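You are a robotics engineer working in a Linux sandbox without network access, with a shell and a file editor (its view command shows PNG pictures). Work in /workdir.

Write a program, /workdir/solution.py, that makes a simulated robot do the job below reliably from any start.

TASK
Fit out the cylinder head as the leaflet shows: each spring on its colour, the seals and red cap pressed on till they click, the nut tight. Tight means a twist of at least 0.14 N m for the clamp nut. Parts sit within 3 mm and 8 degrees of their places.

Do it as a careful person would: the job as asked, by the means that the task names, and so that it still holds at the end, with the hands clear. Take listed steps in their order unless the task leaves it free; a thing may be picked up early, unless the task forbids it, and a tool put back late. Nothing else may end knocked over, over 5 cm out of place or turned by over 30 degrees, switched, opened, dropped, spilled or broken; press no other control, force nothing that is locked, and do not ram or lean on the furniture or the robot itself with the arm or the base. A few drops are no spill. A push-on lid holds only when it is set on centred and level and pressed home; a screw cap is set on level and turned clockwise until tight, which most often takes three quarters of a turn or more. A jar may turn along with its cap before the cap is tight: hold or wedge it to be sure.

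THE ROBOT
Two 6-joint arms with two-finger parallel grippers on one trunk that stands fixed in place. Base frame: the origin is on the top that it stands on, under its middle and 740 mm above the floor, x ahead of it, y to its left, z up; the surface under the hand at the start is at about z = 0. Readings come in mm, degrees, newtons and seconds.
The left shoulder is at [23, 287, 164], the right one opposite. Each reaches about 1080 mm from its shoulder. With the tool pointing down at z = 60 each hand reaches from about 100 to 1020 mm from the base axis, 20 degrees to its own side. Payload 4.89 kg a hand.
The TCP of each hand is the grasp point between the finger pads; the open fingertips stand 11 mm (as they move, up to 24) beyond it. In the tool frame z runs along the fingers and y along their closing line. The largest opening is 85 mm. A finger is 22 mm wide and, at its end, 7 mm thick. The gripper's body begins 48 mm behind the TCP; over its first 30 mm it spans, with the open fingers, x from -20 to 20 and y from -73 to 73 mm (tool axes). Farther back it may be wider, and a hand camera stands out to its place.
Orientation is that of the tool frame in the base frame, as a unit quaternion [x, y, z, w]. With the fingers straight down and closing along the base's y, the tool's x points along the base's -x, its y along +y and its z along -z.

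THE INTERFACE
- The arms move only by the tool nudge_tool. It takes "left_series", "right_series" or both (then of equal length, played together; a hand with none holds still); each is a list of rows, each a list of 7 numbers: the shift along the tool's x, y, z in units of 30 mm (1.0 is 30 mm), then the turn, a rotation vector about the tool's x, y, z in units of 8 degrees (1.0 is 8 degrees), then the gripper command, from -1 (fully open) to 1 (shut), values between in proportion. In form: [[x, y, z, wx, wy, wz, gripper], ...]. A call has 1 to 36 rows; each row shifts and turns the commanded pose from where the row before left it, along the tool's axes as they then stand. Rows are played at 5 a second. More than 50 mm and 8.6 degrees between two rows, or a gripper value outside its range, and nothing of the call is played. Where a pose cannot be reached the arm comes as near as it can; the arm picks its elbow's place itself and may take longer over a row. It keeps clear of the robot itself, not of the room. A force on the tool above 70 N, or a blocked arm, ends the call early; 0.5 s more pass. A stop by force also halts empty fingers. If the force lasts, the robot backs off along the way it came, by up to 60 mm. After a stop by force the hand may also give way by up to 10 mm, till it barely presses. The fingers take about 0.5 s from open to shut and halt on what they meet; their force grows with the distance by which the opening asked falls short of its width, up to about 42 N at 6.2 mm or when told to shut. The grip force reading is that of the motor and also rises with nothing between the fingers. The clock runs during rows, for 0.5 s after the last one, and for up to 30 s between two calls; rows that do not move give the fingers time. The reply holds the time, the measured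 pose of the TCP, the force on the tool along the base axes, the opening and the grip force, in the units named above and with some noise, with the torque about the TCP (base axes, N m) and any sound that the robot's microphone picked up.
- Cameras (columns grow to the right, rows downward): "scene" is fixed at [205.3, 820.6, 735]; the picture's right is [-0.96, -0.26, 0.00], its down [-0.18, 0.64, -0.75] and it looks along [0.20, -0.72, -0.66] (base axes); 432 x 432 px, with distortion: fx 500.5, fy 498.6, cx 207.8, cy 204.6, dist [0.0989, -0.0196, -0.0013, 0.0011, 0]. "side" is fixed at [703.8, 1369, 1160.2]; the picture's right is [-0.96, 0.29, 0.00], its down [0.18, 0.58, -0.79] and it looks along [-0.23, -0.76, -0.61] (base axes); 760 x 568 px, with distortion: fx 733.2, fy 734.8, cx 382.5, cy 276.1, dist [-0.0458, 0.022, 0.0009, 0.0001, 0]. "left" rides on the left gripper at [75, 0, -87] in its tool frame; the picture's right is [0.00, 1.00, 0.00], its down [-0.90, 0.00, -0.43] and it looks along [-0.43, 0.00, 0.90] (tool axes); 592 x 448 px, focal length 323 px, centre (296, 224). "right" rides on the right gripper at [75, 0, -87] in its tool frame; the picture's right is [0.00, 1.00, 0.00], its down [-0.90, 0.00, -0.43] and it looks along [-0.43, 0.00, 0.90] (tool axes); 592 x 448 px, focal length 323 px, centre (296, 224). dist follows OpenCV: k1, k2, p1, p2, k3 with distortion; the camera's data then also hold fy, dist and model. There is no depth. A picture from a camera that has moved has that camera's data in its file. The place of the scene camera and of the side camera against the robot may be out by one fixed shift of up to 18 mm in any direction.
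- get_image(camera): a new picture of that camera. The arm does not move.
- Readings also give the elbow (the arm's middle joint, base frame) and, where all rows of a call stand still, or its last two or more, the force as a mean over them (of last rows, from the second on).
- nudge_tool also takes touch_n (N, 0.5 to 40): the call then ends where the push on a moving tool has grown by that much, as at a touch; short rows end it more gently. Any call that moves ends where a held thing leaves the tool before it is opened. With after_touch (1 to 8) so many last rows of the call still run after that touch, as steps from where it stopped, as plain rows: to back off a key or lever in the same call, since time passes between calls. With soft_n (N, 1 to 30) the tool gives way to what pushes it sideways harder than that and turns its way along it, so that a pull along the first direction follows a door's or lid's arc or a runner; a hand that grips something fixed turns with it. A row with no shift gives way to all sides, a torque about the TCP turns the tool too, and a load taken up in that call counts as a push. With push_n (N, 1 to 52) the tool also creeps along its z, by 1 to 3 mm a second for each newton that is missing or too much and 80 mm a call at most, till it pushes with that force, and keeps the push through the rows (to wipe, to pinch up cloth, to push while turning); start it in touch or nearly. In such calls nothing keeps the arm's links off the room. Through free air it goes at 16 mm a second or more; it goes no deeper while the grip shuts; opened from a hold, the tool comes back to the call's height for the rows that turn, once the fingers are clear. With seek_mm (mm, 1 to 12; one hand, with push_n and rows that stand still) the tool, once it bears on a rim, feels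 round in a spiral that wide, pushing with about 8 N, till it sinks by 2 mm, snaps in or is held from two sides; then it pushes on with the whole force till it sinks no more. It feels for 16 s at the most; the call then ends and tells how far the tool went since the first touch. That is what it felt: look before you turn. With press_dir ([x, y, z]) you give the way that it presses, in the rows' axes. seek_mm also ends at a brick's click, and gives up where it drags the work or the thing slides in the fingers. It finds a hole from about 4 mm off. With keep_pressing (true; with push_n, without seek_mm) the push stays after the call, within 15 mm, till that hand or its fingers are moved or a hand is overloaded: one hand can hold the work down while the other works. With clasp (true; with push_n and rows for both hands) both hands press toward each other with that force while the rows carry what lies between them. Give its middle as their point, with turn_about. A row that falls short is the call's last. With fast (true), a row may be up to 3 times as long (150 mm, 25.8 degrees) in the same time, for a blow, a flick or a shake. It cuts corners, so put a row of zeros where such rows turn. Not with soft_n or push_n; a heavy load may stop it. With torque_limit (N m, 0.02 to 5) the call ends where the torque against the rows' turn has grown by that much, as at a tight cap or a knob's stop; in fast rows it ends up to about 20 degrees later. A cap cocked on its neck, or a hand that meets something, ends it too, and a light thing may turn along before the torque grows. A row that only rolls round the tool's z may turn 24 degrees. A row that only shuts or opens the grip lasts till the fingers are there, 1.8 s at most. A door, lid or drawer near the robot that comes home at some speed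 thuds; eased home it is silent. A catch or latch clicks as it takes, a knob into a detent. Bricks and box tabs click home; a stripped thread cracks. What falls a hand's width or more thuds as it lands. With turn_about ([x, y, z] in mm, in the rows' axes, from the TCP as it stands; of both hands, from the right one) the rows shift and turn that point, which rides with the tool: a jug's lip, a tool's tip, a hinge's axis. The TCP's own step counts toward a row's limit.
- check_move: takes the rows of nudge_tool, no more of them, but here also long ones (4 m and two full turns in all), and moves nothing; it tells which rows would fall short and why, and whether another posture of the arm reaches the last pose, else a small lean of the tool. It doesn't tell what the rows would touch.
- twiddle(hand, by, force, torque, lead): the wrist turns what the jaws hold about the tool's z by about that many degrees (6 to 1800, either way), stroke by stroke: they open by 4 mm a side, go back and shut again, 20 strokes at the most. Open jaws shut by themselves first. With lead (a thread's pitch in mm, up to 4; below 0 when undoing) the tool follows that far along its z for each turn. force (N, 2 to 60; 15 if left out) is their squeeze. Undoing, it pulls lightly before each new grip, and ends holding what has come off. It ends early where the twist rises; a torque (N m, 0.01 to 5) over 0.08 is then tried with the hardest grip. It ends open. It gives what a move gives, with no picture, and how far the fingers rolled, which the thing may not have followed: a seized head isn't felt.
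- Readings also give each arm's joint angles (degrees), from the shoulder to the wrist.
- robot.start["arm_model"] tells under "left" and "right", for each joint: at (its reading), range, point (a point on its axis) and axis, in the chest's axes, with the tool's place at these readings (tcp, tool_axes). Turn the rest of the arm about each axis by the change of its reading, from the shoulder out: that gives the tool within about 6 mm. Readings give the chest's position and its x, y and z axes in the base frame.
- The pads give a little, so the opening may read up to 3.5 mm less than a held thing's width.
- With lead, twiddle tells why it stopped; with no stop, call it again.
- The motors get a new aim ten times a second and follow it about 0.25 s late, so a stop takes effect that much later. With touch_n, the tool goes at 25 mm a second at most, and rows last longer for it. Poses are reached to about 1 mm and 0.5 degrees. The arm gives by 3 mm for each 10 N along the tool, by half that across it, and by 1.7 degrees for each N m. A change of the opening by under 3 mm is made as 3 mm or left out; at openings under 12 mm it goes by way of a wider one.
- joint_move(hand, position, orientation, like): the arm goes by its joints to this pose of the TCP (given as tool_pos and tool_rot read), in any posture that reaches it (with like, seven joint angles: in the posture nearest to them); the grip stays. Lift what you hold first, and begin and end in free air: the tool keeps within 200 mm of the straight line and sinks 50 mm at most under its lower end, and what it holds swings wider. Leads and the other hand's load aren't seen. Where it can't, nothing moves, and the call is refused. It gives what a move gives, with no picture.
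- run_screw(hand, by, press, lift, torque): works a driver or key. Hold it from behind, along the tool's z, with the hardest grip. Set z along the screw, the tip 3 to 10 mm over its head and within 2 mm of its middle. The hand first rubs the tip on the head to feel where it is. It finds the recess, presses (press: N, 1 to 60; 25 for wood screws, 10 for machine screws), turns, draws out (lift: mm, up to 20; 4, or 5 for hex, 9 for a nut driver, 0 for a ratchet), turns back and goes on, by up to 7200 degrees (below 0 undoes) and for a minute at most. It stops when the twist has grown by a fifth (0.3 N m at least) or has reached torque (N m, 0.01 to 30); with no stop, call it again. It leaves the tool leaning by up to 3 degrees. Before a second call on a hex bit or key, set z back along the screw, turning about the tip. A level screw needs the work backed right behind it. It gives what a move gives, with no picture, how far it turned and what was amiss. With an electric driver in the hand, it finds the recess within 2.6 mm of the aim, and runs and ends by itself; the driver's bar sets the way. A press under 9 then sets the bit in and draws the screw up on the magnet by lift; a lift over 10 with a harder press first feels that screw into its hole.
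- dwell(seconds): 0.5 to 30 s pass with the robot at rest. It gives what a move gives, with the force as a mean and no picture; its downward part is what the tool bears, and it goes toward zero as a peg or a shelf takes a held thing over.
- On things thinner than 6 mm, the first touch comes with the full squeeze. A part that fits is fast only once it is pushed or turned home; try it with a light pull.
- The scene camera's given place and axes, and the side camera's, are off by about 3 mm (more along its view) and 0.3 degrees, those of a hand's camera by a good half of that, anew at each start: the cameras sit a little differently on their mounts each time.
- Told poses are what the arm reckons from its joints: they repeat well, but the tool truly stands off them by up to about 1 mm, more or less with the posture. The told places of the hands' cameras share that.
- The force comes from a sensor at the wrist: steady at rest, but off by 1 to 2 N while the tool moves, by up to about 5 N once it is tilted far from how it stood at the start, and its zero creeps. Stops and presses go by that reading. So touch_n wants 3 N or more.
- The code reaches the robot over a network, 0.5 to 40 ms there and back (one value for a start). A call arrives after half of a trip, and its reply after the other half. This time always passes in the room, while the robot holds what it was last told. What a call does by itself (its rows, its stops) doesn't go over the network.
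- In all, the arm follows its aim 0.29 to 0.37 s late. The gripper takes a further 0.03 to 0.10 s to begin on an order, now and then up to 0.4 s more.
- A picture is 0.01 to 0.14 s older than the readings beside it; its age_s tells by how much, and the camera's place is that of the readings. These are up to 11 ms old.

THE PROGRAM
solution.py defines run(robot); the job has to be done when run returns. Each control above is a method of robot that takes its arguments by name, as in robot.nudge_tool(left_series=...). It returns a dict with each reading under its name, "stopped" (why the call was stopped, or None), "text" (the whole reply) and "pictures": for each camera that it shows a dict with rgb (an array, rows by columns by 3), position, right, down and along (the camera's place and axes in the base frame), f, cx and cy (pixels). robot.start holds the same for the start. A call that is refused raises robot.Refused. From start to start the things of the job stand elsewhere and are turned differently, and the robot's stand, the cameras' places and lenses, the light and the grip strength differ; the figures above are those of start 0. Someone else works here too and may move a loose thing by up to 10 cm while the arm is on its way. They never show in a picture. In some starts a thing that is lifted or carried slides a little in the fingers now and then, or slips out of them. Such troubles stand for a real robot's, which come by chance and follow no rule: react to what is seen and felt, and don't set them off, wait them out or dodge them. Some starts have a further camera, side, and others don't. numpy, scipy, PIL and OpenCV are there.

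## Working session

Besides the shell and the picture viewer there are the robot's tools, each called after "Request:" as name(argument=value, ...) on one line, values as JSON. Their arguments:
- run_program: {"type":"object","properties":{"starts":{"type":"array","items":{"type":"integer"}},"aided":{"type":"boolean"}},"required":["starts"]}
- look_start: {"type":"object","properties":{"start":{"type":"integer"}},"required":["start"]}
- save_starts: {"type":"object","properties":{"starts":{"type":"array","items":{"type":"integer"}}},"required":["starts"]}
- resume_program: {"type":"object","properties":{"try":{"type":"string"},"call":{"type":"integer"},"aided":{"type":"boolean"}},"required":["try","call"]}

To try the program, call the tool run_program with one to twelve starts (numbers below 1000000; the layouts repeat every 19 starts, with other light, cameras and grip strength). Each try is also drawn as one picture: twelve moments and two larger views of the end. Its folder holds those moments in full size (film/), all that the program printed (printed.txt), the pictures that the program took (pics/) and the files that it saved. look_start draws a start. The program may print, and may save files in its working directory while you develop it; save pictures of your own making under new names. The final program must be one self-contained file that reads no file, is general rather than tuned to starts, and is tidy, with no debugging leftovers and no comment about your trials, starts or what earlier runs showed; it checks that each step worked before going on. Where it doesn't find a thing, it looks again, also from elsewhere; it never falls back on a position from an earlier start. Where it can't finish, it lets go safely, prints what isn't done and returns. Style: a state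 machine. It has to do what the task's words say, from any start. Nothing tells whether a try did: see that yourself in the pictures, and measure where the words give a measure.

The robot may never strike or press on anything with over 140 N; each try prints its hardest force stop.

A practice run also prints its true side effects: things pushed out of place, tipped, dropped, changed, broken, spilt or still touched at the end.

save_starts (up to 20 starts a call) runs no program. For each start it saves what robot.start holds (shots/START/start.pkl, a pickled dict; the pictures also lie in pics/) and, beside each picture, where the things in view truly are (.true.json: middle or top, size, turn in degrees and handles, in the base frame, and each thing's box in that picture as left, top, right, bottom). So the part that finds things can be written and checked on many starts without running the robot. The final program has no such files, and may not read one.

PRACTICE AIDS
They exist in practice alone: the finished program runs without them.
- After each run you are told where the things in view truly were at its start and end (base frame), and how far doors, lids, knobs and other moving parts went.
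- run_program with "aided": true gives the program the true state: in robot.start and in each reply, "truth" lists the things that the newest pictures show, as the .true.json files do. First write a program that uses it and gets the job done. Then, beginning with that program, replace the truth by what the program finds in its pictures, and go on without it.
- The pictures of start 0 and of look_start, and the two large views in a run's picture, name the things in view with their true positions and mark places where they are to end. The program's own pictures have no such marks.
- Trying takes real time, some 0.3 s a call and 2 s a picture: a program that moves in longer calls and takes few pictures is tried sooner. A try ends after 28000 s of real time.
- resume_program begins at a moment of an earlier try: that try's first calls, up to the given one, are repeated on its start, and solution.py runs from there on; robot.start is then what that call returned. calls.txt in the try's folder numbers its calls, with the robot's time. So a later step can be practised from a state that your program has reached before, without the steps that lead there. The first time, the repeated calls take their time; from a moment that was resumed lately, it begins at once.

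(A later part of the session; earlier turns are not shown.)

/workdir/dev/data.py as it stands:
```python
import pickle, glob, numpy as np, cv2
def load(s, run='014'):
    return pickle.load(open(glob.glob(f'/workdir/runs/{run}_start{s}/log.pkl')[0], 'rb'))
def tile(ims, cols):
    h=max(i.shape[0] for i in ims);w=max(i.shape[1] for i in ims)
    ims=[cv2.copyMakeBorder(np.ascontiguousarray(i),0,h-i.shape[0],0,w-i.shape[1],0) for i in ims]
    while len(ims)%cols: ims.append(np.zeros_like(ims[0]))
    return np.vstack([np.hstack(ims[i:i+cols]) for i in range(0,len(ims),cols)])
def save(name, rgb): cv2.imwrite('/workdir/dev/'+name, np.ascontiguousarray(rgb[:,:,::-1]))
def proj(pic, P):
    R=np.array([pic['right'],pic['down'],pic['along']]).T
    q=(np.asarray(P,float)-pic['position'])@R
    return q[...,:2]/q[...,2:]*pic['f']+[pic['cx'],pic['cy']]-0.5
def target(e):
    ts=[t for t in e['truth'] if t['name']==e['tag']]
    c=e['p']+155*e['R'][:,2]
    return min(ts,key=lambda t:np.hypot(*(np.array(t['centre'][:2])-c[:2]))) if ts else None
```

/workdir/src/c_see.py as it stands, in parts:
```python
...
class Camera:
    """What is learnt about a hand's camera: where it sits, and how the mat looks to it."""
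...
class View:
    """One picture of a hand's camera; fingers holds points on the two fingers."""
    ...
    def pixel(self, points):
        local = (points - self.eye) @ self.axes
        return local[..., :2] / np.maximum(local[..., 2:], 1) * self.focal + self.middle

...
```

```bash
cd /workdir && for d in runs/022_start*; do echo $d; grep "TRUE\|ODD\|gripped\|put down\|stopped\|heard" $d/dbg.txt | tr -s ' ' | awk '{k=$0; sub(/^[0-9]+ /,"",k)} !(/TRUE/ && last ~ /TRUE/) {print substr(k,1,(k ~ /ODD/)?330:(k ~ /TRUE/)?100:42)} {last=$0}' | tr '\n' '|' | sed 's/|TRUE/\nTRUE/g'; echo; done
```

```text
runs/022_start3
TRUE seal expected 0 [482.99 -58.59 123.5 ] is 0 [482.0, -58.0, 8.0] -163.0|gripped [-0.33 -0.1 -0.91] 17.2 48.2 [ 0.5|put down [ 0.05 0.27 0.1 -0.07 -0.08]
TRUE seal expected 90 [ 566.37 -226.11 -120.22] is 180 [555.0, -238.0, 8.0] 16.0|gripped [ 0.19 -0.12 -0.11] 0.0 37.9 [0. 1|ODD Traceback (most recent call last): File "solution.py", line 1279, in turntest self.pick(); self.put_down() ~~~~~~~~~^^ File "solution.py", line 1053, in pick raise Setback(f"the fingers did not close on the {part.kind.name}") <run_path>.Setback: the fingers did not close on the seal 
TRUE retainer expected 0 [491.41 186.04 74.06] is 0 [490.0, 187.0, 6.0] 22.0|gripped [ 0.59 -0.31 -0.07] 31.7 47.8 [-0.|put down [-0.19 -0.09 0.51 0.17 0.06]
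TRUE retainer expected 180 [ 363.68 233.71 -128.76] is 0 [341.0, 204.0, 6.0] 158.0|gripped [0.01 0.39 0.03] 31.7 47.5 [ 0.2 -|put down [-0.38 0.11 0.31 0. 0. ]
TRUE retainer expected 180 [359.62 494.7 -88.54] is 0 [357.0, 527.0, 6.0] -158.0|gripped [0.18 0.7 0.19] 19.6 47.9 [-0.5 0.|put down [ 0.26 0.05 -0.05 -0.25 -0.03]
TRUE nut expected 90 [ 366.66 -309.86 -0.3 ] is 100 [369.0, -310.0, 10.0] -177.0|gripped [-0.1 0.09 0.17] 20.9 47.7 [ 0.6 -|put down [-0.38 0.08 -0.23 -0. 0.23]
TRUE nut expected 90 [ 366.19 -310.02 -0.88] is 100 [367.0, -310.0, 10.0] -179.0|gripped [-0. 0.27 0.47] 20.9 47.6 [ 0. -0.|put down [ 0.3 -0.16 -0.4 0. -0.11]
TRUE nut expected 90 [ 366.76 -310.32 -1.33] is 100 [367.0, -309.0, 10.0] 180.0|gripped [ 0.1 -0.15 -0.23] 20.9 47.7 [ 0.2|put down [ 0.82 0.05 -0.03 0. -0.11]
TRUE nut expected 90 [ 367.28 -310.15 -1.79] is 100 [367.0, -310.0, 10.0] 178.0|gripped [ 0.03 -0.13 -0.17] 17.6 48.2 [ 0.|put down [ 0.39 -0.3 -0.09 0.23 0.22]
TRUE cap expected 90 [ 566.06 -227.5 -120.25] is 180 [555.0, -242.0, 9.0] -158.0|gripped [-1.09 -0.09 0.33] 17.6 47.5 [0.9 |put down [ 0.17 0.16 -0.19 0.15 -0.11]
TRUE cap expected 90 [ 565.96 -347.08 -120.38] is 90 [570.0, -343.0, 9.0] 150.0|gripped [-0.08 -0.03 -0.68] 17.6 48.4 [-1.|put down [ 0.14 0.08 -0.09 -0.05 0.02]
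TRUE cap expected 0 [ 541.42 -400.66 -30.51] is 0 [540.0, -399.0, 9.0] 157.0|gripped [0.07 0.02 0.23] 17.6 48.2 [ 0.2 -|put down [ 0.92 -0.39 -0.29 -0.18 -0.01]|ODD lf.part) ~~~~~~~~~^^^^^^^^^^^^^^^^ File "solution.py", line 1244, in true_part t=min(T,key=lambda t:distance(t['centre'],guess.place)) ValueError: min() iterable argument is empty |ODD2 -1.1905882352941175 is not a number from -1 to 1|ODD y", line 1274, in turntest if z==340 or yaw==0: self.part=true_part(self,self.part) ~~~~~~~~~^^^^^^^^^^^^^^^^ File "solution.py", line 1244, in true_part t=min(T,key=lambda t:distance(t['centre'],guess.place)) ValueError: min() iterable argument is empty |ODD2 -1.1905882352941175 is not a number from -1 to 1|
runs/022_start7
TRUE seal expected 0 [ 487.21 -368.72 -164.47] is 0 [487.0, -369.0, 8.0] -113.0|gripped [-0.06 1.05 -0.41] 0.0 29.9 [ 0.9 |ODD Traceback (most recent call last): File "solution.py", line 1279, in turntest self.pick(); self.put_down() ~~~~~~~~~^^ File "solution.py", line 1053, in pick raise Setback(f"the fingers did not close on the {part.kind.name}") <run_path>.Setback: the fingers did not close on the seal 
TRUE retainer expected 0 [497.83 230.81 74.34] is 0 [499.0, 230.0, 6.0] -141.0|gripped [-0.12 0.1 0.33] 31.7 36.3 [-0.5 0|put down [ 0.03 -0.07 0.01 -0.1 0.14]
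TRUE retainer expected 180 [480. 235.35 58.6 ] is 0 [484.0, 203.0, 6.0] -52.0|gripped [0.7 0.02 0.33] 31.7 36.6 [-0.2 0.|put down [ 0.75 0.36 0.01 -0.01 -0.04]
TRUE retainer expected 180 [ 480.73 464.95 -264.11] is 0 [476.0, 499.0, 6.0] -46.0|gripped [0.15 0.23 0.79] 19.2 36.4 [-1.8 -|put down [ 0.25 0.25 -0.65 -0.06 0.17]
TRUE nut expected 90 [ 414.11 -308.14 165.09] is 90 [413.0, -306.0, 10.0] 75.0|gripped [0.06 0.09 0.49] 19.2 36.9 [-1.9 -|put down [ 0.09 0. 0.08 -0.1 0.02]
TRUE nut expected 180 [ 449. -399.75 -195.37] is 180 [449.0, -399.0, 7.0] 143.0|gripped [0.06 0.77 0.89] 19.2 36.9 [ 0.1 -|put down [ 0.6 -0.38 0.14 -0. 0.21]
TRUE nut expected 90 [ 384.45 -398.68 164.58] is 90 [389.0, -400.0, 10.0] 74.0|gripped [0.13 0.17 0.47] 19.2 37.1 [-0.5 -|put down [ 0.17 0.45 -0.4 0. -0.02]
TRUE nut expected 90 [ 383.89 -397.83 164.69] is 90 [383.0, -397.0, 10.0] 74.0|gripped [0.07 0.17 0.63] 17.6 36.6 [ 0. -1|put down [ 0.2 -0.2 -0.09 -0.14 -0.28]
TRUE cap expected 90 [ 428.53 -310.15 -0.1 ] is 180 [449.0, -309.0, 9.0] 168.0|gripped [0.08 0.02 0.32] 17.9 37.0 [-1.6 0|put down [ 0.16 0.35 0.13 0.12 -0.04]
TRUE cap expected 90 [ 638.53 -309.69 -0.34] is 90 [635.0, -310.0, 9.0] 90.0|gripped [-0.1 0.2 0.01] 17.6 36.3 [-0.5 -0|put down [-0.32 -0.16 -0.24 0. -0.11]
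TRUE cap expected 90 [ 638.14 -310.28 -0.8 ] is 90 [638.0, -311.0, 9.0] 89.0|gripped [-0.1 -0.29 0.81] 17.6 37.1 [-0.6 |put down [ 0.2 -0.44 -0.9 0. 0. ]
TRUE cap expected 90 [ 638.7 -310.56 -0.8 ] is 90 [639.0, -311.0, 9.0] 89.0|gripped [-0.34 0.01 -0.83] 31.2 36.9 [-0.2|put down [ 0.35 0.34 0.17 -0.05 -0.2 ]
TRUE blue spring expected 90 [ 461.52 339.43 -150. ] is 90 [464.0, 335.0, 16.0] 120.0|gripped [-0.39 0.31 0.71] 30.7 36.6 [0.5 0|put down [-0.24 -0.92 -0.63 -0.18 0.2 ]
TRUE blue spring expected 0 [479.76 345.47 -89.95] is 0 [479.0, 349.0, 22.0] 160.0|
```

```bash
cd /workdir && cat > dev/logs.py <<'EOF'
from lib import *
import json
from PIL import Image
def runviews(d):
    L=pickle.load(open(f'/workdir/runs/{d}/log.pkl','rb')); files=sorted(f for f in glob.glob(f'/workdir/runs/{d}/pics/*.png') if '/000_' not in f)
    assert len(L)==len(files),(len(L),len(files))
    for e,f in zip(L,files):
        e['file']=f
    return L
def getview(e):
    j=json.load(open(e['file'][:-4]+'.json')); cam=Camera.__new__(Camera); cam.__dict__.update(e['cam'])
    pic=dict(rgb=np.array(Image.open(e['file']).convert('RGB')),f=j['f'],cx=j['cx'],cy=j['cy'],right=e['told'][:,0],down=e['told'][:,1],along=e['told'][:,2])
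    return View(pic,e['tcp'],cam,e['fingers'])
def crop(v,xyz,half_mm=20,size=110):
    c=v.pixel(np.array(xyz,float)); k=v.focal/np.linalg.norm(v.eye-xyz)*half_mm
    M=np.array([[-2*k/size,0,c[0]+k],[0,-2*k/size,c[1]+k]])
    return cv2.warpAffine(v.rgb,M,(size,size),flags=cv2.INTER_CUBIC|cv2.WARP_INVERSE_MAP).clip(0,255).astype(np.uint8)
EOF
cd dev && python - <<'EOF'
from logs import *
ims=[];seen=set()
for d in('022_start3','022_start7'):
    L=runviews(d)
    for i,e in enumerate(L):
        if 'tag' in e and e['tcp'][2]>300:
            k,p,t=e['tag']
            if (d,k,t) in seen or k=='retainer' and d[-1]=='7': continue
            seen.add((d,k,t))
            for f in L[i+1:i+4]:
                im=crop(getview(f),np.r_[f.get('tag',e['tag'])[1][:2],9],20 if 'spr' not in k else 35,120).copy(); cv2.putText(im,f'{k[:4]}{t}',(2,11),0,0.4,(255,255,0)); ims.append(im)
save('v.png',tile(ims,12))
EOF
```

```text
(no output)
```

View /workdir/dev/v.png

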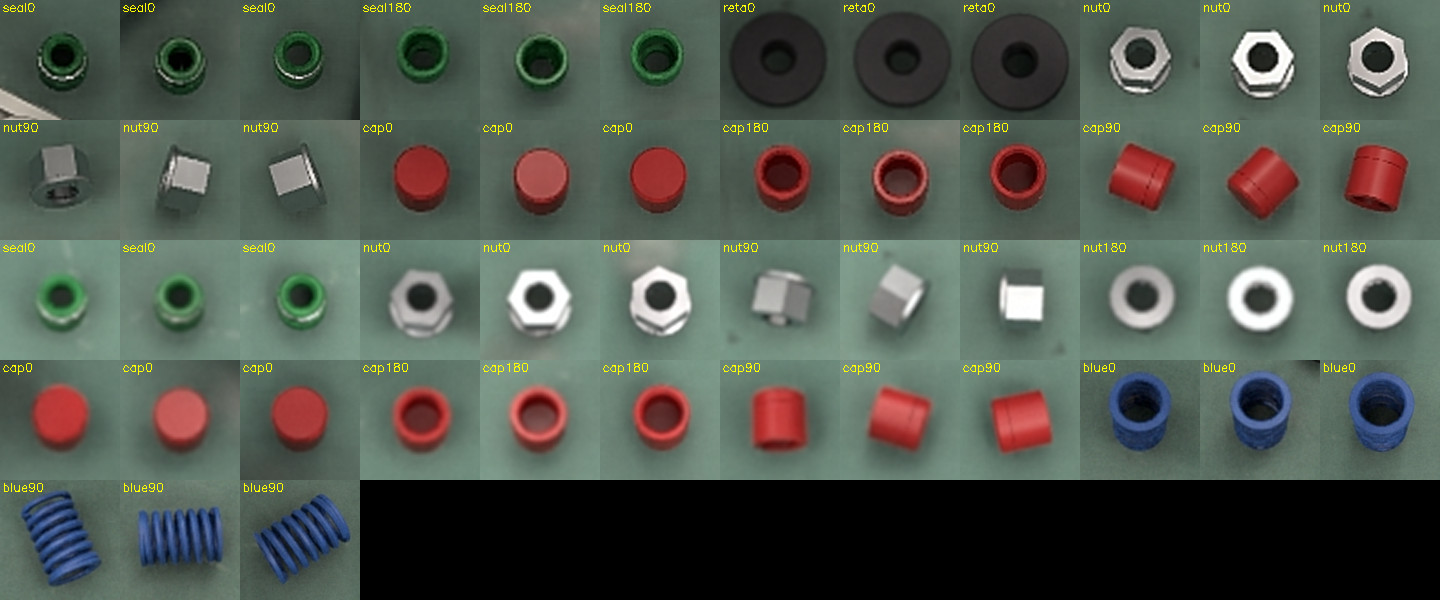

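```bash
cd /workdir; ls; wc -l src/*.py dev/*.py; cat src/a_geom.py src/b_model.py
```

```text
dev
pics
runs
shots
solution.py
src
start0
   72 src/a_geom.py
   77 src/b_model.py
  280 src/c_see.py
  149 src/d_hand.py
  110 src/e_bench.py
  151 src/f_plan.py
  365 src/g_job.py
   44 dev/ba.py
   50 dev/ba2.py
   82 dev/base.py
    8 dev/build.py
   19 dev/cal.py
   51 dev/cam.py
   73 dev/collect_run.py
   17 dev/data.py
   26 dev/det.py
   34 dev/devtail.py
   28 dev/fine.py
   16 dev/lay.py
   41 dev/lib.py
   17 dev/logs.py
   22 dev/m1.py
   22 dev/m2.py
   16 dev/m3.py
    7 dev/m4.py
   15 dev/maptest.py
   14 dev/mont.py
   17 dev/odd.py
   66 dev/reach.py
   92 dev/reach_lib.py
   13 dev/skip.py
   49 dev/turn.py
 2043 total
import itertools
from collections import namedtuple
from functools import cached_property

import cv2
import numpy as np
from scipy.ndimage import gaussian_filter1d
from scipy.optimize import least_squares
from scipy.spatial.transform import Rotation

# ---------------------------------------------------------------- geometry

DOWN = np.diag([-1.0, 1.0, -1.0])
UP = np.array([0.0, 0.0, 1.0])


def wrap(angle, period=360.0):
    return (angle + period / 2) % period - period / 2


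def unit(angle):
    return np.stack([np.cos(np.radians(angle)), np.sin(np.radians(angle))], -1)


def bearing(v):
    return float(np.degrees(np.arctan2(v[1], v[0])))


def turned(xy, angle):
    c, s = unit(angle)
    return np.asarray(xy, float) @ np.array([[c, s], [-s, c]])


def distance(a, b):
    return float(np.hypot(a[0] - b[0], a[1] - b[1]))


def on_level(xy, z):
    xy = np.asarray(xy, float)
    return np.concatenate([xy, np.broadcast_to(z, xy.shape[:-1])[..., None]], -1)


def placed(local, place):
    """Points given in a thing's own axes, for the thing at place = (x, y, yaw)."""
    return place[:2] + turned(local, place[2])


def pose(xy, z, yaw, pitch=0.0):
    """A hand pose. At yaw 0 the camera looks ahead; pitch swings the fingers that way."""
    return np.array([xy[0], xy[1], z, yaw, pitch], float)


def axes(at):
    return Rotation.from_euler("ZY", [at[3], -at[4]], degrees=True).as_matrix() @ DOWN


def raised(at, dz):
    return at + [0, 0, dz, 0, 0]


def at_height(at, z):
    return np.r_[at[:2], z, at[3:]]


def backed(at, length):
    return at - np.r_[length * axes(at)[:, 2], 0, 0]


def line(a, b, step, turn=7.5):
    b = np.r_[b[:3], a[3] + wrap(b[3] - a[3]), b[4]]
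    n = int(np.ceil(max(1, np.linalg.norm((b - a)[:3]) / step, np.hypot(*(b - a)[3:]) / turn)))
    return list(np.linspace(a, b, n + 1)[1:])

# ---------------------------------------------------------------- the parts

# A circular edge of a flat face; side is 1 where the face lies inside it, -1 for a hole.
Rim = namedtuple("Rim", "x y z radius side")
# A round piece of a part, standing at x along the part from height low to height high.
Drum = namedtuple("Drum", "x radius low high")
# The fingers close on a part at the height pinch_z, where it has this width.
Kind = namedtuple("Kind", "name colour height width pinch_z drums top_rims foot_rims")

SPRING = (44, 31, 27, [Drum(0, 15.6, 0, 44)], [Rim(0, 0, 44, 15.7, 1), Rim(0, 0, 44, 11.5, -1)], [])
BLUE_SPRING = Kind("blue spring", "blue", *SPRING)
YELLOW_SPRING = Kind("yellow spring", "yellow", *SPRING)
SEAL = Kind("seal", "green", 15, 17, 7.5, [Drum(0, 8.3, 0, 9), Drum(0, 7.1, 9, 15)],
            [Rim(0, 0, 15, 4.6, -1)], [Rim(0, 0, 15, 6.3, -1)])
RETAINER = Kind("retainer", "grey", 11, 31.5, 8, [Drum(0, 15.8, 6, 11), Drum(0, 11, 0, 6)],
                [Rim(0, 0, 11, 16.1, 1), Rim(0, 0, 11, 5.9, -1)], [Rim(0, 0, 5, 16.1, 1), Rim(0, 0, 11, 5.9, -1)])
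INJECTOR = Kind("injector", "grey", 144, 14, 113,
                [Drum(0, 7, 0, 67), Drum(0, 13, 67, 100), Drum(0, 7, 100, 144)], [Rim(0, 0, 144, 5.5, 1)], [])
CLAMP = Kind("clamp", "grey", 10, 17.5, 7.5,
             [Drum(31, 13, 0, 10), Drum(-31, 11.3, 0, 10)] + [Drum(x, 8.5, 0, 10) for x in range(-18, 19, 6)],
             [Rim(31, 0, 10, 8.25, -1), Rim(-31, 0, 10, 6.25, -1)], [])
NUT = Kind("nut", "grey", 13, 17, 8.5, [Drum(0, 10.5, 0, 3), Drum(0, 9.2, 3, 13)],
           [Rim(0, 0, 13, 5.1, -1)], [Rim(0, 0, 13, 5.1, -1), Rim(0, 0, 13, 10.5, 1)])
CAP = Kind("cap", "red", 17, 18, 9, [Drum(0, 9, 0, 17)], [Rim(0, 0, 17, 8.7, 1)], [Rim(0, 0, 17, 6, -1)])
HOLDER = Kind("holder", "pale blue", 48, 48, 0, [Drum(0, 24, 0, 20), Drum(0, 16, 20, 48)], [], [])
KINDS = [SEAL, BLUE_SPRING, YELLOW_SPRING, RETAINER, CLAMP, NUT, CAP, HOLDER]
HOLDER_FLOOR_Z = 4

UPRIGHT, LYING, INVERTED = 0, 90, 180


def drum_circles(kind):
    """For each drum of a part, points on its two end circles, in the part's own axes."""
    circle = unit(np.arange(0, 360, 20))
    return np.array([np.vstack([on_level((drum.x, 0) + drum.radius * circle, z) for z in drum[2:]])
                     for drum in kind.drums])


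class Part(namedtuple("Part", "kind place tilt level quality", defaults=(UPRIGHT, 0.0, 1.0))):
    """A part at rest on the given level: place holds the x, y of its middle and its yaw."""

    @cached_property
    def axes(self):
        return Rotation.from_euler("ZY", [self.place[2], self.tilt], degrees=True).as_matrix()

    @cached_property
    def foot(self):
        lowest = (drum_circles(self.kind) @ self.axes[2]).min()
        return np.r_[self.place[:2] - self.axes[:2, 2] * self.kind.height / 2, self.level - lowest]

    def points(self, own):
        return self.foot + np.asarray(own, float) @ self.axes.T


# The cylinder head, in its own axes: the stud lies behind the injector bore, the blue rings left.
DECK_Z = 60.5
BLUE_VALVES = [(32, 35), (-32, 35)]
YELLOW_VALVES = [(32, -35), (-32, -35)]
VALVES = BLUE_VALVES + YELLOW_VALVES
BOLT_HOLES = [Rim(x, y, 68.7, 7.1, -1) for x in (-68, 68) for y in (-68, 68)]
HEAD_RIMS = BOLT_HOLES + [Rim(x, y, DECK_Z, 20.7, 1) for x, y in VALVES]
HEAD_HALF_SIZE, HEAD_TOP = np.array([83, 89]), 70
STUD = (-62, 0)
INJECTOR_SEAT_Z = 10

# The heights of a part's foot where it meets its guide, where it comes to rest by itself, and where
# it is home; straddle is the opening at which the fingertips bear on its top.
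Step = namedtuple("Step", "kind spot entry_z rest_z home_z straddle")
STEPS = ([Step(SEAL, valve, 106, 70.3, 69, None) for valve in VALVES]
         + [Step(BLUE_SPRING, valve, 106, 60, 60, 21) for valve in BLUE_VALVES]
         + [Step(YELLOW_SPRING, valve, 106, 60, 60, 21) for valve in YELLOW_VALVES]
         + [Step(RETAINER, valve, 106, 98, 98, 16) for valve in VALVES]
         + [Step(INJECTOR, (0, 0), 81, INJECTOR_SEAT_Z, INJECTOR_SEAT_Z, 0),
            Step(CLAMP, (-31, 0), 154, 110, 110, 0),
            Step(NUT, STUD, 136, 129, 120, 13),
            Step(CAP, (0, 0), 154, 143.3, 142, 0)])
```

```bash
cd /workdir; cat src/c_see.py
```

```text
# ---------------------------------------------------------------- seeing

# Colours as log(red / green) and log(blue / green), counted from those of the bench mat.
COLOURS = {"mat": (0, 0), "grey": (0.21, 0.09), "yellow": (0.4, -0.7), "blue": (-0.12, 0.5),
           "pale blue": (0, 0.28), "green": (-0.22, -0.2), "red": (1.0, 0.08)}


def log_colours(rgb):
    logs = np.log(cv2.GaussianBlur(rgb.astype(np.float32), (0, 0), 0.8) + 8)
    return np.dstack([logs[..., 0] - logs[..., 1], logs[..., 2] - logs[..., 1], logs.mean(2)])


def commonest_colour(pictures):
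    """The colour of the mat, which fills most of the pictures of the bench."""
    colours = np.vstack([log_colours(rgb)[:260:4, ::4].reshape(-1, 3) for rgb in pictures])
    counts, reds, blues = np.histogram2d(colours[:, 0], colours[:, 1], 80, [[-0.8, 0.8]] * 2)
    red, blue = np.unravel_index(cv2.GaussianBlur(counts, (0, 0), 1.5).argmax(), counts.shape)
    near = np.hypot(colours[:, 0] - reds[red], colours[:, 1] - blues[blue]) < 0.08
    return np.median(colours[near], 0)


def sample(image, pixels):
    flat = np.asarray(pixels, np.float32).reshape(-1, pixels.shape[-2], 2)
    values = cv2.remap(image, flat, None, cv2.INTER_LINEAR, borderMode=cv2.BORDER_REPLICATE)
    return values.reshape(pixels.shape[:-1] + image.shape[2:])


def disc(radius):
    return cv2.getStructuringElement(cv2.MORPH_ELLIPSE, (2 * radius + 1,) * 2)


class Camera:
    """What is learnt about a hand's camera: where it sits, and how the mat looks to it."""

    def __init__(self, picture, tcp):
        self.mount = np.r_[(picture["position"] - tcp) @ View.told_axes(picture), 0, 0, 0]
        self.mat = None


class View:
    """One picture of a hand's camera; fingers holds points on the two fingers."""

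    def __init__(self, picture, tcp, camera, fingers):
        self.rgb = picture["rgb"].astype(np.float32)
        self.size = np.array(self.rgb.shape[1::-1])
        self.focal, self.middle = picture["f"], np.array([picture["cx"], picture["cy"]]) - 0.5
        self.told, self.tcp, self.camera, self.fingers = self.told_axes(picture), tcp, camera, fingers

    @staticmethod
    def told_axes(picture):
        columns = np.array([picture["right"], picture["down"], picture["along"]]).T
        return Rotation.from_matrix(columns).as_matrix()

    @property
    def eye(self):
        return self.tcp + self.told @ self.camera.mount[:3]

    @property
    def axes(self):
        return self.told @ Rotation.from_rotvec(self.camera.mount[3:], degrees=True).as_matrix()

    def pixel(self, points):
        local = (points - self.eye) @ self.axes
        return local[..., :2] / np.maximum(local[..., 2:], 1) * self.focal + self.middle

    def ground(self, pixels, z):
        """Where the rays through these pixels meet the level z."""
        flat = (np.asarray(pixels) - self.middle) / self.focal
        rays = np.concatenate([flat, np.ones_like(flat[..., :1])], -1) @ self.axes.T
        eye = self.eye
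        return eye[:2] + rays[..., :2] * ((eye[2] - z) / np.maximum(-rays[..., 2], 0.05))[..., None]

    def holds(self, pixels, margin=2):
        return ((pixels >= margin) & (pixels <= self.size - 1 - margin)).all(-1)

    @cached_property
    def colours(self):
        return log_colours(self.rgb) - self.camera.mat.astype(np.float32)

    @cached_property
    def greyness(self):
        grey = np.array(COLOURS["grey"], np.float32)
        return self.colours[..., :2] @ grey / (grey @ grey)

    @cached_property
    def masks(self):
        centres = np.array(list(COLOURS.values()), np.float32)
        nearest = ((self.colours[..., None, :2] - centres) ** 2).sum(-1).argmin(-1)
        masks = {name: nearest == index for index, name in enumerate(COLOURS)}
        plain = (masks["mat"] | masks["grey"])
        masks["mat"] = plain & (self.greyness < 0.7) & (self.colours[..., 2] > -0.9)
        masks["grey"] = plain & ~masks["mat"]
        masks = {name: mask.astype(np.uint8) for name, mask in masks.items()}
        for finger in self.fingers:
            cv2.fillConvexPoly(masks["mat"], cv2.convexHull(self.pixel(finger).astype(np.int32)), 0)
        return masks


def trace_rims(view, rims, place, span):
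    """For spokes across each rim, the pixel where the colour leaves that of the face."""
    spokes = unit(np.arange(0, 360, 10))
    steps = np.linspace(-span - 0.5, span + 0.5, 41)
    owners, pixels = [], []
    for index, rim in enumerate(rims):
        def ring(radii):
            xy = placed(rim[:2], place) + spokes[:, None] * np.reshape(radii, (-1, 1))
            return view.pixel(on_level(xy, rim.z))

        lines = ring(rim.radius + rim.side * steps)
        face = np.median(sample(view.rgb, ring(rim.radius - rim.side * 1.6))[:, 0], 0)
        contrast = np.linalg.norm(sample(view.rgb, lines) - face, axis=-1)
        blur = 0.45 / np.linalg.norm(lines[:, 1] - lines[:, 0], axis=-1).mean()
        slope = gaussian_filter1d(contrast, blur, order=1, mode="nearest")
        slope = np.maximum(slope, 0) / np.sqrt(contrast + 30)
        best = slope.argmax(1)
        for spoke in np.flatnonzero((best > 1) & (best < len(steps) - 2)):
            at = best[spoke]
            before, after = contrast[spoke, :at].min(), contrast[spoke, at:].max()
            if after - before > 10 and before < 0.6 * after and view.holds(lines[spoke]).all():
                owners.append(index)
                pixels.append(lines[spoke, at])
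    return np.array(owners, int), np.reshape(pixels, (-1, 2))


def fit_rims(views, rims, guesses, spans, calibrate=False):
    """Refines a thing's place on its rims, from one guess for each view.

    Gives the place and the share of the rims seen there. With calibrate, the camera's mount is
    fitted too.
    """
    table, camera = np.array(rims, float), views[0].camera
    place, first_mount = guesses[0], camera.mount
    state = np.r_[place, 0.0, first_mount if calibrate else []]
    for span in spans:
        traces = [trace_rims(view, rims, guess, span) for view, guess in zip(views, guesses)]
        if sum(len(owners) for owners, _ in traces) < 10:
            return state[:3], 0.0

        def misses(trial):
            if calibrate:
                camera.mount = trial[4:]
            centres, radii = placed(table[:, :2], trial), table[:, 3] + trial[3] * table[:, 4]
            return np.concatenate([
                np.linalg.norm(view.ground(pixels, table[owners, 2]) - centres[owners], axis=1)
                - radii[owners] for view, (owners, pixels) in zip(views, traces)])

        def with_priors(trial):
            drift = (trial[4:] - first_mount) * np.repeat([0.3, 5.0], 3) if calibrate else []
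            bounded = span / 4 * np.arctan(misses(trial) * 4 / span)
            return np.r_[bounded, 0.01 * (trial[2] - place[2]), 0.5 * trial[3], drift]

        state = least_squares(with_priors, state).x
        seen = np.sum(np.abs(misses(state)) < 0.5)
        guesses = [state[:3]] * len(views)
    return state[:3], seen / (36 * len(rims) * len(views))


def find_head(view):
    """The head's rough place in a picture, by its coloured rings and its bolt holes."""
    step = 2.0
    xs, ys = (np.arange(-330, 331, step) + middle for middle in view.ground(view.middle, DECK_Z))
    grid = np.stack(np.meshgrid(xs, ys), -1)

    def plan(image, z):
        pixels = view.pixel(on_level(grid, z))
        return sample(image.astype(np.float32), pixels) * view.holds(pixels)

    def mean_between(image, inner, outer):
        radii = np.hypot(*np.mgrid[-14:15, -14:15]) * step
        kernel = ((radii >= inner) & (radii <= outer)).astype(np.float32)
        return cv2.filter2D(image, -1, kernel / kernel.sum())

    metal = view.masks["grey"] & (view.colours[..., 2] > -0.25)
    deck, rim = plan(metal, DECK_Z), plan(metal, BOLT_HOLES[0].z)
    around = mean_between(deck, 23, 27)
    blue = mean_between(plan(view.masks["blue"] | view.masks["pale blue"], DECK_Z), 17, 20.5)
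    yellow = mean_between(plan(view.masks["yellow"], DECK_Z), 17, 20.5)
    hole = mean_between(rim, 8, 11) * mean_between(1 - rim, 0, 4.5)
    marks = ([(blue * around, xy) for xy in BLUE_VALVES] + [(hole, at[:2]) for at in BOLT_HOLES]
             + [(yellow * around, xy) for xy in YELLOW_VALVES])
    best = (0.0, None)
    for yaw in np.arange(-180, 180, 2.5):
        score = sum(np.roll(image, -np.round(turned(xy, yaw)[::-1] / step).astype(int), (0, 1))
                    for image, xy in marks) / len(marks)
        if score.max() > best[0]:
            best = (score.max(), np.r_[grid.reshape(-1, 2)[score.argmax()], yaw])
    return best


def outline(view, part, corner, shape):
    """The mask that a part covers in a window of the picture."""
    mask = np.zeros(shape, np.uint8)
    for pixels in view.pixel(part.points(drum_circles(part.kind))):
        hull = cv2.convexHull(np.round((pixels - corner) * 16).astype(np.int32))
        cv2.fillConvexPoly(mask, hull, 1, shift=4)
    return mask


def match_blob(view, kind, tilt, blob, corner):
    """Places a part so that it covers the blob; its quality tells how well it does."""
    def spread_of(mask):
        return view.ground(np.argwhere(mask)[:, ::-1] + corner, (kind.width if tilt == LYING else kind.height) / 2)

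    spread = spread_of(blob)
    part = Part(kind, np.r_[spread.mean(0), bearing(np.linalg.eigh(np.cov(spread.T))[1][:, 1])], tilt)
    mask = outline(view, part, corner, blob.shape)
    if mask.any():
        part = part._replace(place=part.place + np.r_[spread.mean(0) - spread_of(mask).mean(0), 0])
        mask = outline(view, part, corner, blob.shape)
    return part._replace(quality=(mask & blob).sum() / (mask | blob).sum())


def blobs(view):
    """Each patch of one colour that lies on the mat: colour, mask, its window, brightness."""
    masks = view.masks
    grey = masks["grey"] & ~cv2.dilate(masks["red"] | masks["yellow"], disc(3))
    solid_grey = grey & ((view.greyness > 0.85) | (view.colours[..., 2] < -0.9))
    layers = [("green", cv2.morphologyEx(masks["green"], cv2.MORPH_CLOSE, disc(2))),
              ("yellow", masks["yellow"]), ("red", masks["red"]),
              ("blue", masks["blue"] | masks["pale blue"]),
              ("grey", cv2.morphologyEx(grey, cv2.MORPH_OPEN, disc(1))),
              ("grey", cv2.morphologyEx(solid_grey, cv2.MORPH_CLOSE, disc(1)))]
    for colour, layer in layers:
        contours, nesting = cv2.findContours(layer, cv2.RETR_CCOMP, cv2.CHAIN_APPROX_NONE)
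        for contour, links in zip(contours, nesting[0] if contours else []):
            points = contour[:, 0]
            if links[3] >= 0 or not 40 < cv2.contourArea(contour) < 15000:
                continue
            if not view.holds(points).all():
                continue
            corner = np.maximum(points.min(0) - 15, 0)
            window = tuple(slice(low, high + 16) for low, high in zip(corner, points.max(0)))[::-1]
            blob = np.zeros_like(layer[window])
            cv2.fillPoly(blob, [(points if colour == "grey" else cv2.convexHull(points)) - corner], 1)
            fringe = cv2.dilate(blob, disc(6)) > cv2.dilate(blob, disc(3))
            if masks["mat"][window][fringe].mean() < 0.55:
                continue
            _, blueness, light = view.colours[window][blob > 0].T
            pale = colour == "blue" and np.percentile(blueness, 65) < 0.42
            yield "pale blue" if pale else colour, blob, corner, np.percentile(light, [4, 65]).tolist()


def spot_parts(view):
    """The parts that stand on the mat in a picture, roughly placed."""
    parts = []
    for colour, blob, corner, (dark, light) in blobs(view):
        kinds = [kind for kind in KINDS if kind.colour == colour]
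        if colour == "grey":
            kinds = [CLAMP] + [RETAINER] * (light < 0.1) + [NUT] * (light > -0.15 and light - dark > 0.35)
        best = max((match_blob(view, kind, UPRIGHT, blob, corner) for kind in kinds), key=lambda p: p.quality)
        if best.quality > (0.45 if best.kind is NUT else 0.6):
            parts.append(best)
    parts.sort(key=lambda part: -part.quality)
    return [part for index, part in enumerate(parts)
            if all(distance(part.place, other.place) > 12 for other in parts[:index])]


def measure_part(view, kind, guess, foot_z=0.0):
    """A part's exact place by the rims of its top, or None if they are not seen near the guess."""
    rims = [rim._replace(z=rim.z + foot_z) for rim in kind.top_rims]
    flips = (0, 180) if kind is CLAMP else (0,)
    for shift in [(0, 0), (3, 0), (-3, 0), (0, 3), (0, -3)]:
        starts = [np.r_[placed(shift, guess), guess[2] + flip] for flip in flips]
        place, share = max((fit_rims([view], rims, [start], (2.5, 1.5, 1)) for start in starts),
                           key=lambda fit: fit[1])
        if share > (0.7 if kind is CLAMP else 0.55):
            if kind is NUT:
                place[2] = flats_angle(view, place, rims[0].z)
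            return place
    return None


def flats_angle(view, place, z):
    """The direction of a corner of the nut, which is also that of a pair of flats."""
    angles = np.arange(0, 360, 5)
    face, edge = (sample(view.rgb, view.pixel(on_level(place[:2] + radius * unit(angles), z)))
                  for radius in (7, 9.2))
    contrast = np.linalg.norm(edge - np.median(face, 0), axis=1)
    return bearing(-contrast @ unit(6 * angles)) / 6
```

```bash
cd /workdir; cat src/d_hand.py src/e_bench.py
```

```text
# ---------------------------------------------------------------- the hands

OPEN = 85.0
FINGER_HALF_WIDTH = 11.0
WRIST_BEHIND_TCP, WRIST_LINK, WRIST_OFFSET, WRIST_RADIUS = 242.0, 100.0, 134.0, 62.0
GIVE_PER_NEWTON = 0.4


class Setback(Exception):
    """A step did not work out."""


def tip_length(opening):
    """How far the fingertips stand beyond the TCP."""
    return np.interp(opening, [13, 29.5, 38.2, 51.2, 68.2, 85.3], [24.4, 23.7, 22.7, 20.8, 16.7, 10.9])


def gripper_points(opening):
    """Points on the gripper's skin, in tool axes."""
    tip, half = tip_length(opening), opening / 2
    slabs = [(tip, 11, half, half + 7), (tip - 7, 11, half, half + 13), (tip - 25, 11, half, half + 13),
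             (tip - 42, 14, half, half + 32), (-48, 20, 0, 73), (-75, 20, 0, 73), (-100, 38, 0, 38)]
    points = [(x, side * y, z) for z, depth, inner, outer in slabs for x in (-depth, 0, depth)
              for y in np.linspace(inner, outer, 2 + int((outer - inner) / 18)) for side in (-1, 1)]
    points += [(x, y, z) for x, z in ((-55, -85), (55, -85), (75, -85), (95, -75)) for y in (-25, 0, 25)]
    points += [(*45 * unit(angle), -170) for angle in range(0, 360, 45)]
    return np.array(points, float)


class Hand:
    def __init__(self, robot, side):
        self.robot, self.side, self.reply = robot, side, robot.start
        self.sign = 1 if side == "left" else -1
        self.base = np.array(robot.start["arm_model"][side]["point"][0][:2])
        self.camera = Camera(robot.start["pictures"][side], self.position)
        self.width = OPEN
        self.clicked = False

    def read(self, name):
        return np.array(self.reply[f"{self.side}_{name}"], float)

    @property
    def position(self):
        return self.read("tool_pos")

    @property
    def frame(self):
        return Rotation.from_quat(self.read("tool_rot")).as_matrix()

    @property
    def at(self):
        frame, position = self.frame, self.position
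        yaw = bearing(frame[:, 1]) - 90
        return pose(position, position[2], yaw, bearing((-frame[2, 2], frame[:2, 2] @ unit(yaw))))

    def wrist(self, at):
        """Where the wrist stands over the bench at this pose, from the arm's base."""
        return (at[:3] - WRIST_BEHIND_TCP * axes(at)[:, 2])[:2] - self.base

    def heading(self, at):
        """The yaw at which the last joint is in the middle of its range."""
        wrist = self.wrist(at)
        return bearing(wrist) + self.sign * np.degrees(np.arcsin(min(1, WRIST_OFFSET / np.hypot(*wrist))))

    def wrist_joints(self, at):
        """The middles of the three wrist joints at this pose."""
        tool, across = axes(at)[:, 2], np.r_[unit(self.heading(at) + 90), 0]
        outer, link = at[:3] - WRIST_BEHIND_TCP * tool, np.cross(across, tool)
        middle = outer + WRIST_LINK * link / max(np.linalg.norm(link), 0.01)
        return np.array([outer, middle, middle + self.sign * WRIST_OFFSET * across])

    def route(self, start, goal, step=40.0, turn=7.5):
        """Poses on an arc round the arm's base, with the last joint kept within its range."""
        def polar(at):
            offset, heading = at[:2] - self.base, self.heading(at)
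            yaw = bearing(offset) + wrap(heading - bearing(offset)) + wrap(at[3] - heading)
            return np.array([np.hypot(*offset), bearing(offset), at[2], yaw, at[4]])

        first, last = polar(start), polar(goal)
        change = last - first
        length = np.linalg.norm([change[0], np.radians(change[1]) * max(first[0], last[0]), change[2]])
        count = int(np.ceil(max(1, length / step, np.hypot(*change[3:]) / turn)))
        return [pose(self.base + radius * unit(angle), *rest)
                for radius, angle, *rest in np.linspace(first, last, count + 1)[1:]]

    def rows(self, path):
        position, frame, rows = self.position, self.frame, []
        for at in path:
            turn = Rotation.from_matrix(frame.T @ axes(at)).as_rotvec(degrees=True)
            rows.append(np.r_[(at[:3] - position) @ frame / 30, turn / 8, 1 - 2 * self.width / OPEN].tolist())
            position, frame = at[:3], axes(at)
        return rows

    def still_rows(self, count):
        return [[0.0] * 6 + [float(1 - 2 * self.width / OPEN)]] * count

    def send(self, rows, **options):
        self.reply = self.robot.nudge_tool(**{f"{self.side}_series": rows}, **options)
        self.clicked |= any(word in str(self.reply.get("heard")) for word in ("snap", "click"))
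        return self.reply["stopped"]

    def reaches(self, path):
        reply = self.robot.check_move(**{f"{self.side}_series": self.rows(path)})
        return "fall short" not in reply["text"]

    def follow(self, path):
        """Moves through free air."""
        for first in range(0, len(path), 34):
            if self.send(self.rows(path[first:first + 34]) + self.still_rows(1)):
                raise Setback(self.reply["stopped"].split(";")[0])
        if 1.5 < np.linalg.norm(self.position - path[-1][:3]) < 25:
            self.send(self.rows(line(self.at, path[-1], 30)) + self.still_rows(1))
        if np.linalg.norm(self.position - path[-1][:3]) > 5:
            raise Setback(f"the {self.side} arm fell short of its goal")

    def slide(self, goal, step=30.0):
        """Moves through free air in a straight line."""
        self.follow(line(self.at, goal, step))

    def settle(self, goal, tolerance=0.25):
        for _ in range(5):
            if np.linalg.norm(self.position - goal[:3]) < tolerance:
                break
            self.slide(goal)

    def feel(self, goal, force):
        """Moves slowly in a straight line till the goal or a touch; tells whether it touched."""
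        return bool(self.send(self.rows(line(self.at, goal, 5.0)), touch_n=force))

    def push(self, force, **options):
        """Presses along the tool, then eases off till it barely touches."""
        self.send(self.still_rows(4), push_n=force, **options)
        dbg("   pushed", force, self.read("wrist_force"), self.position, self.read("opening"))
        for _ in range(4):
            load = -self.read("wrist_force") @ self.frame[:, 2]
            if load > 4:
                self.send(self.rows([backed(self.at, GIVE_PER_NEWTON * load)]) + self.still_rows(1))

    def grip(self, width):
        self.width = width
        self.send(self.still_rows(3))

    def look(self):
        picture = self.robot.get_image(camera=self.side)["pictures"][self.side]
        skin = gripper_points(self.read("opening"))
        fingers = [self.position + skin[(side * skin[:, 1] > 0) & (skin[:, 2] > -40)] @ self.frame.T
                   for side in (-1, 1)]
        return View(picture, self.position, self.camera, fingers)

# ---------------------------------------------------------------- the map of the bench

CELL = 5.0
CELLS = np.stack(np.meshgrid(np.arange(-150, 950, CELL), np.arange(-850, 850, CELL)), -1)
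TALL_Z = 275.0


def part_columns(part):
    """Upright cylinders (x, y, radius, top) that enclose a part."""
    lying = part.tilt == LYING
    return [(x, y, drum.radius, z + lying * drum.radius) for drum in part.kind.drums
            for own_z in np.linspace(drum.low, drum.high, 2 + lying * (drum.high - drum.low) // 8)
            for x, y, z in part.points([(drum.x, 0, own_z)])]


def column_gaps(points, columns):
    columns = np.reshape(columns, (-1, 4))
    aside = np.linalg.norm(points[:, None, :2] - columns[:, :2], axis=-1) - columns[:, 2]
    return np.maximum(aside, points[:, 2:] - columns[:, 3]).min(1, initial=1000.0)


class Bench:
    """The loose parts, the head, the injector's holder, and where the mat is bare."""

    def __init__(self, bases):
        self.bases, self.parts, self.head = bases, [], None
        self.holder, self.holder_full = None, True
        self.bare = np.zeros(CELLS.shape[:2], bool)
        self.robot_zone = (CELLS[..., 0] < 110) | np.any(
            [np.linalg.norm(CELLS - base, axis=-1) < 210 for base in bases], 0)
        self.tall_gap = np.zeros(CELLS.shape[:2], np.float32)

    def in_holder(self):
        full = self.holder and self.holder_full
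        return [Part(INJECTOR, self.holder.place, level=HOLDER_FLOOR_Z)] if full else []

    def head_gaps(self, points):
        """How far points are from the head, with all that may stand on it."""
        local = on_level(turned(points[:, :2] - self.head[:2], -self.head[2]), points[:, 2])
        body = np.c_[np.abs(local[:, :2]) - HEAD_HALF_SIZE, local[:, 2] - HEAD_TOP].max(1)
        posts = [(*valve, 16, 109) for valve in VALVES] + [(0, 0, 13, 160), (*STUD, 11, 136), (-31, 0, 20, 120)]
        return np.minimum(body, column_gaps(local, posts))

    def fixture_gaps(self, points):
        """How far points are from the head and from the holder."""
        fixtures = [self.holder] + self.in_holder() if self.holder else []
        return np.minimum(self.head_gaps(points), column_gaps(points, sum(map(part_columns, fixtures), [])))

    def obstacles(self, but=None):
        """Gives a function that tells how far points are from everything on the bench, but for one part."""
        things = self.parts + [self.holder] * bool(self.holder) + self.in_holder()
        columns = np.reshape([column for thing in things for column in part_columns(thing)
                              if not (but and thing.kind is but.kind and distance(thing.place, but.place) < 15)],
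                             (-1, 4))

        def gaps(points):
            aside = sample(self.tall_gap, (points[:, :2] - CELLS[0, 0]) / CELL)
            tall = np.maximum(aside + np.minimum(0.35 * points[:, 2], 40), points[:, 2] - TALL_Z)
            return np.min([column_gaps(points, columns), self.head_gaps(points), tall], 0)

        return gaps

    def in_sight(self, view, xy):
        spot = on_level(xy, 8.0)
        ray = spot + np.linspace(0, 1, 100)[:, None] * (view.eye - spot)
        return self.fixture_gaps(ray).min() > 1 and all(distance(xy, base) > 80 for base in self.bases)

    def note_mat(self, views):
        """Whatever is large, is not the head and hides the mat from every view counts as tall."""
        for view in views:
            pixels = view.pixel(on_level(CELLS, 0.0))
            self.bare |= view.holds(pixels) & (sample(view.masks["mat"], pixels) > 0)
        known = self.fixture_gaps(on_level(CELLS, 0.0).reshape(-1, 3)) < 0
        near_known = cv2.dilate(known.reshape(self.bare.shape).astype(np.uint8), disc(3)) > 0
        covered = ~(self.bare | near_known | self.robot_zone)
        tall = cv2.morphologyEx(covered.astype(np.uint8), cv2.MORPH_OPEN, np.ones((11, 11), np.uint8))
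        self.tall_gap = CELL * cv2.distanceTransform(1 - tall, cv2.DIST_L2, 5)

    def note_parts(self, view):
        """Brings the list of loose parts up to date, and gives those that this view shows."""
        self.parts = [part for part in self.parts if not self.has_left(view, part)]
        shown = []
        for part in spot_parts(view):
            if part.kind is HOLDER:
                if not self.holder or distance(self.holder.place, part.place) > 15:
                    self.holder = part
                continue
            if not self.in_sight(view, part.place[:2]):
                continue
            slant = distance(view.eye, part.place) / view.eye[2]
            part = part._replace(quality=part.quality - 0.2 * slant - view.eye[2] / 2000)
            rivals = [other for other in self.parts if distance(other.place, part.place) < 15]
            if all(part.quality > other.quality for other in rivals):
                self.put(part)
            shown.append(part)
        return shown

    def has_left(self, view, part):
        ring = part.place[:2] + 0.7 * part.kind.width / 2 * unit(np.arange(0, 360, 30))
        pixels = view.pixel(on_level(ring, 8.0))
        return (view.holds(pixels, 10).all() and sample(view.masks["mat"], pixels).all()
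                and self.in_sight(view, part.place[:2]))

    def put(self, part):
        self.forget(part)
        self.parts.append(part)

    def forget(self, part):
        self.parts = [other for other in self.parts if distance(other.place, part.place) >= 15]
```

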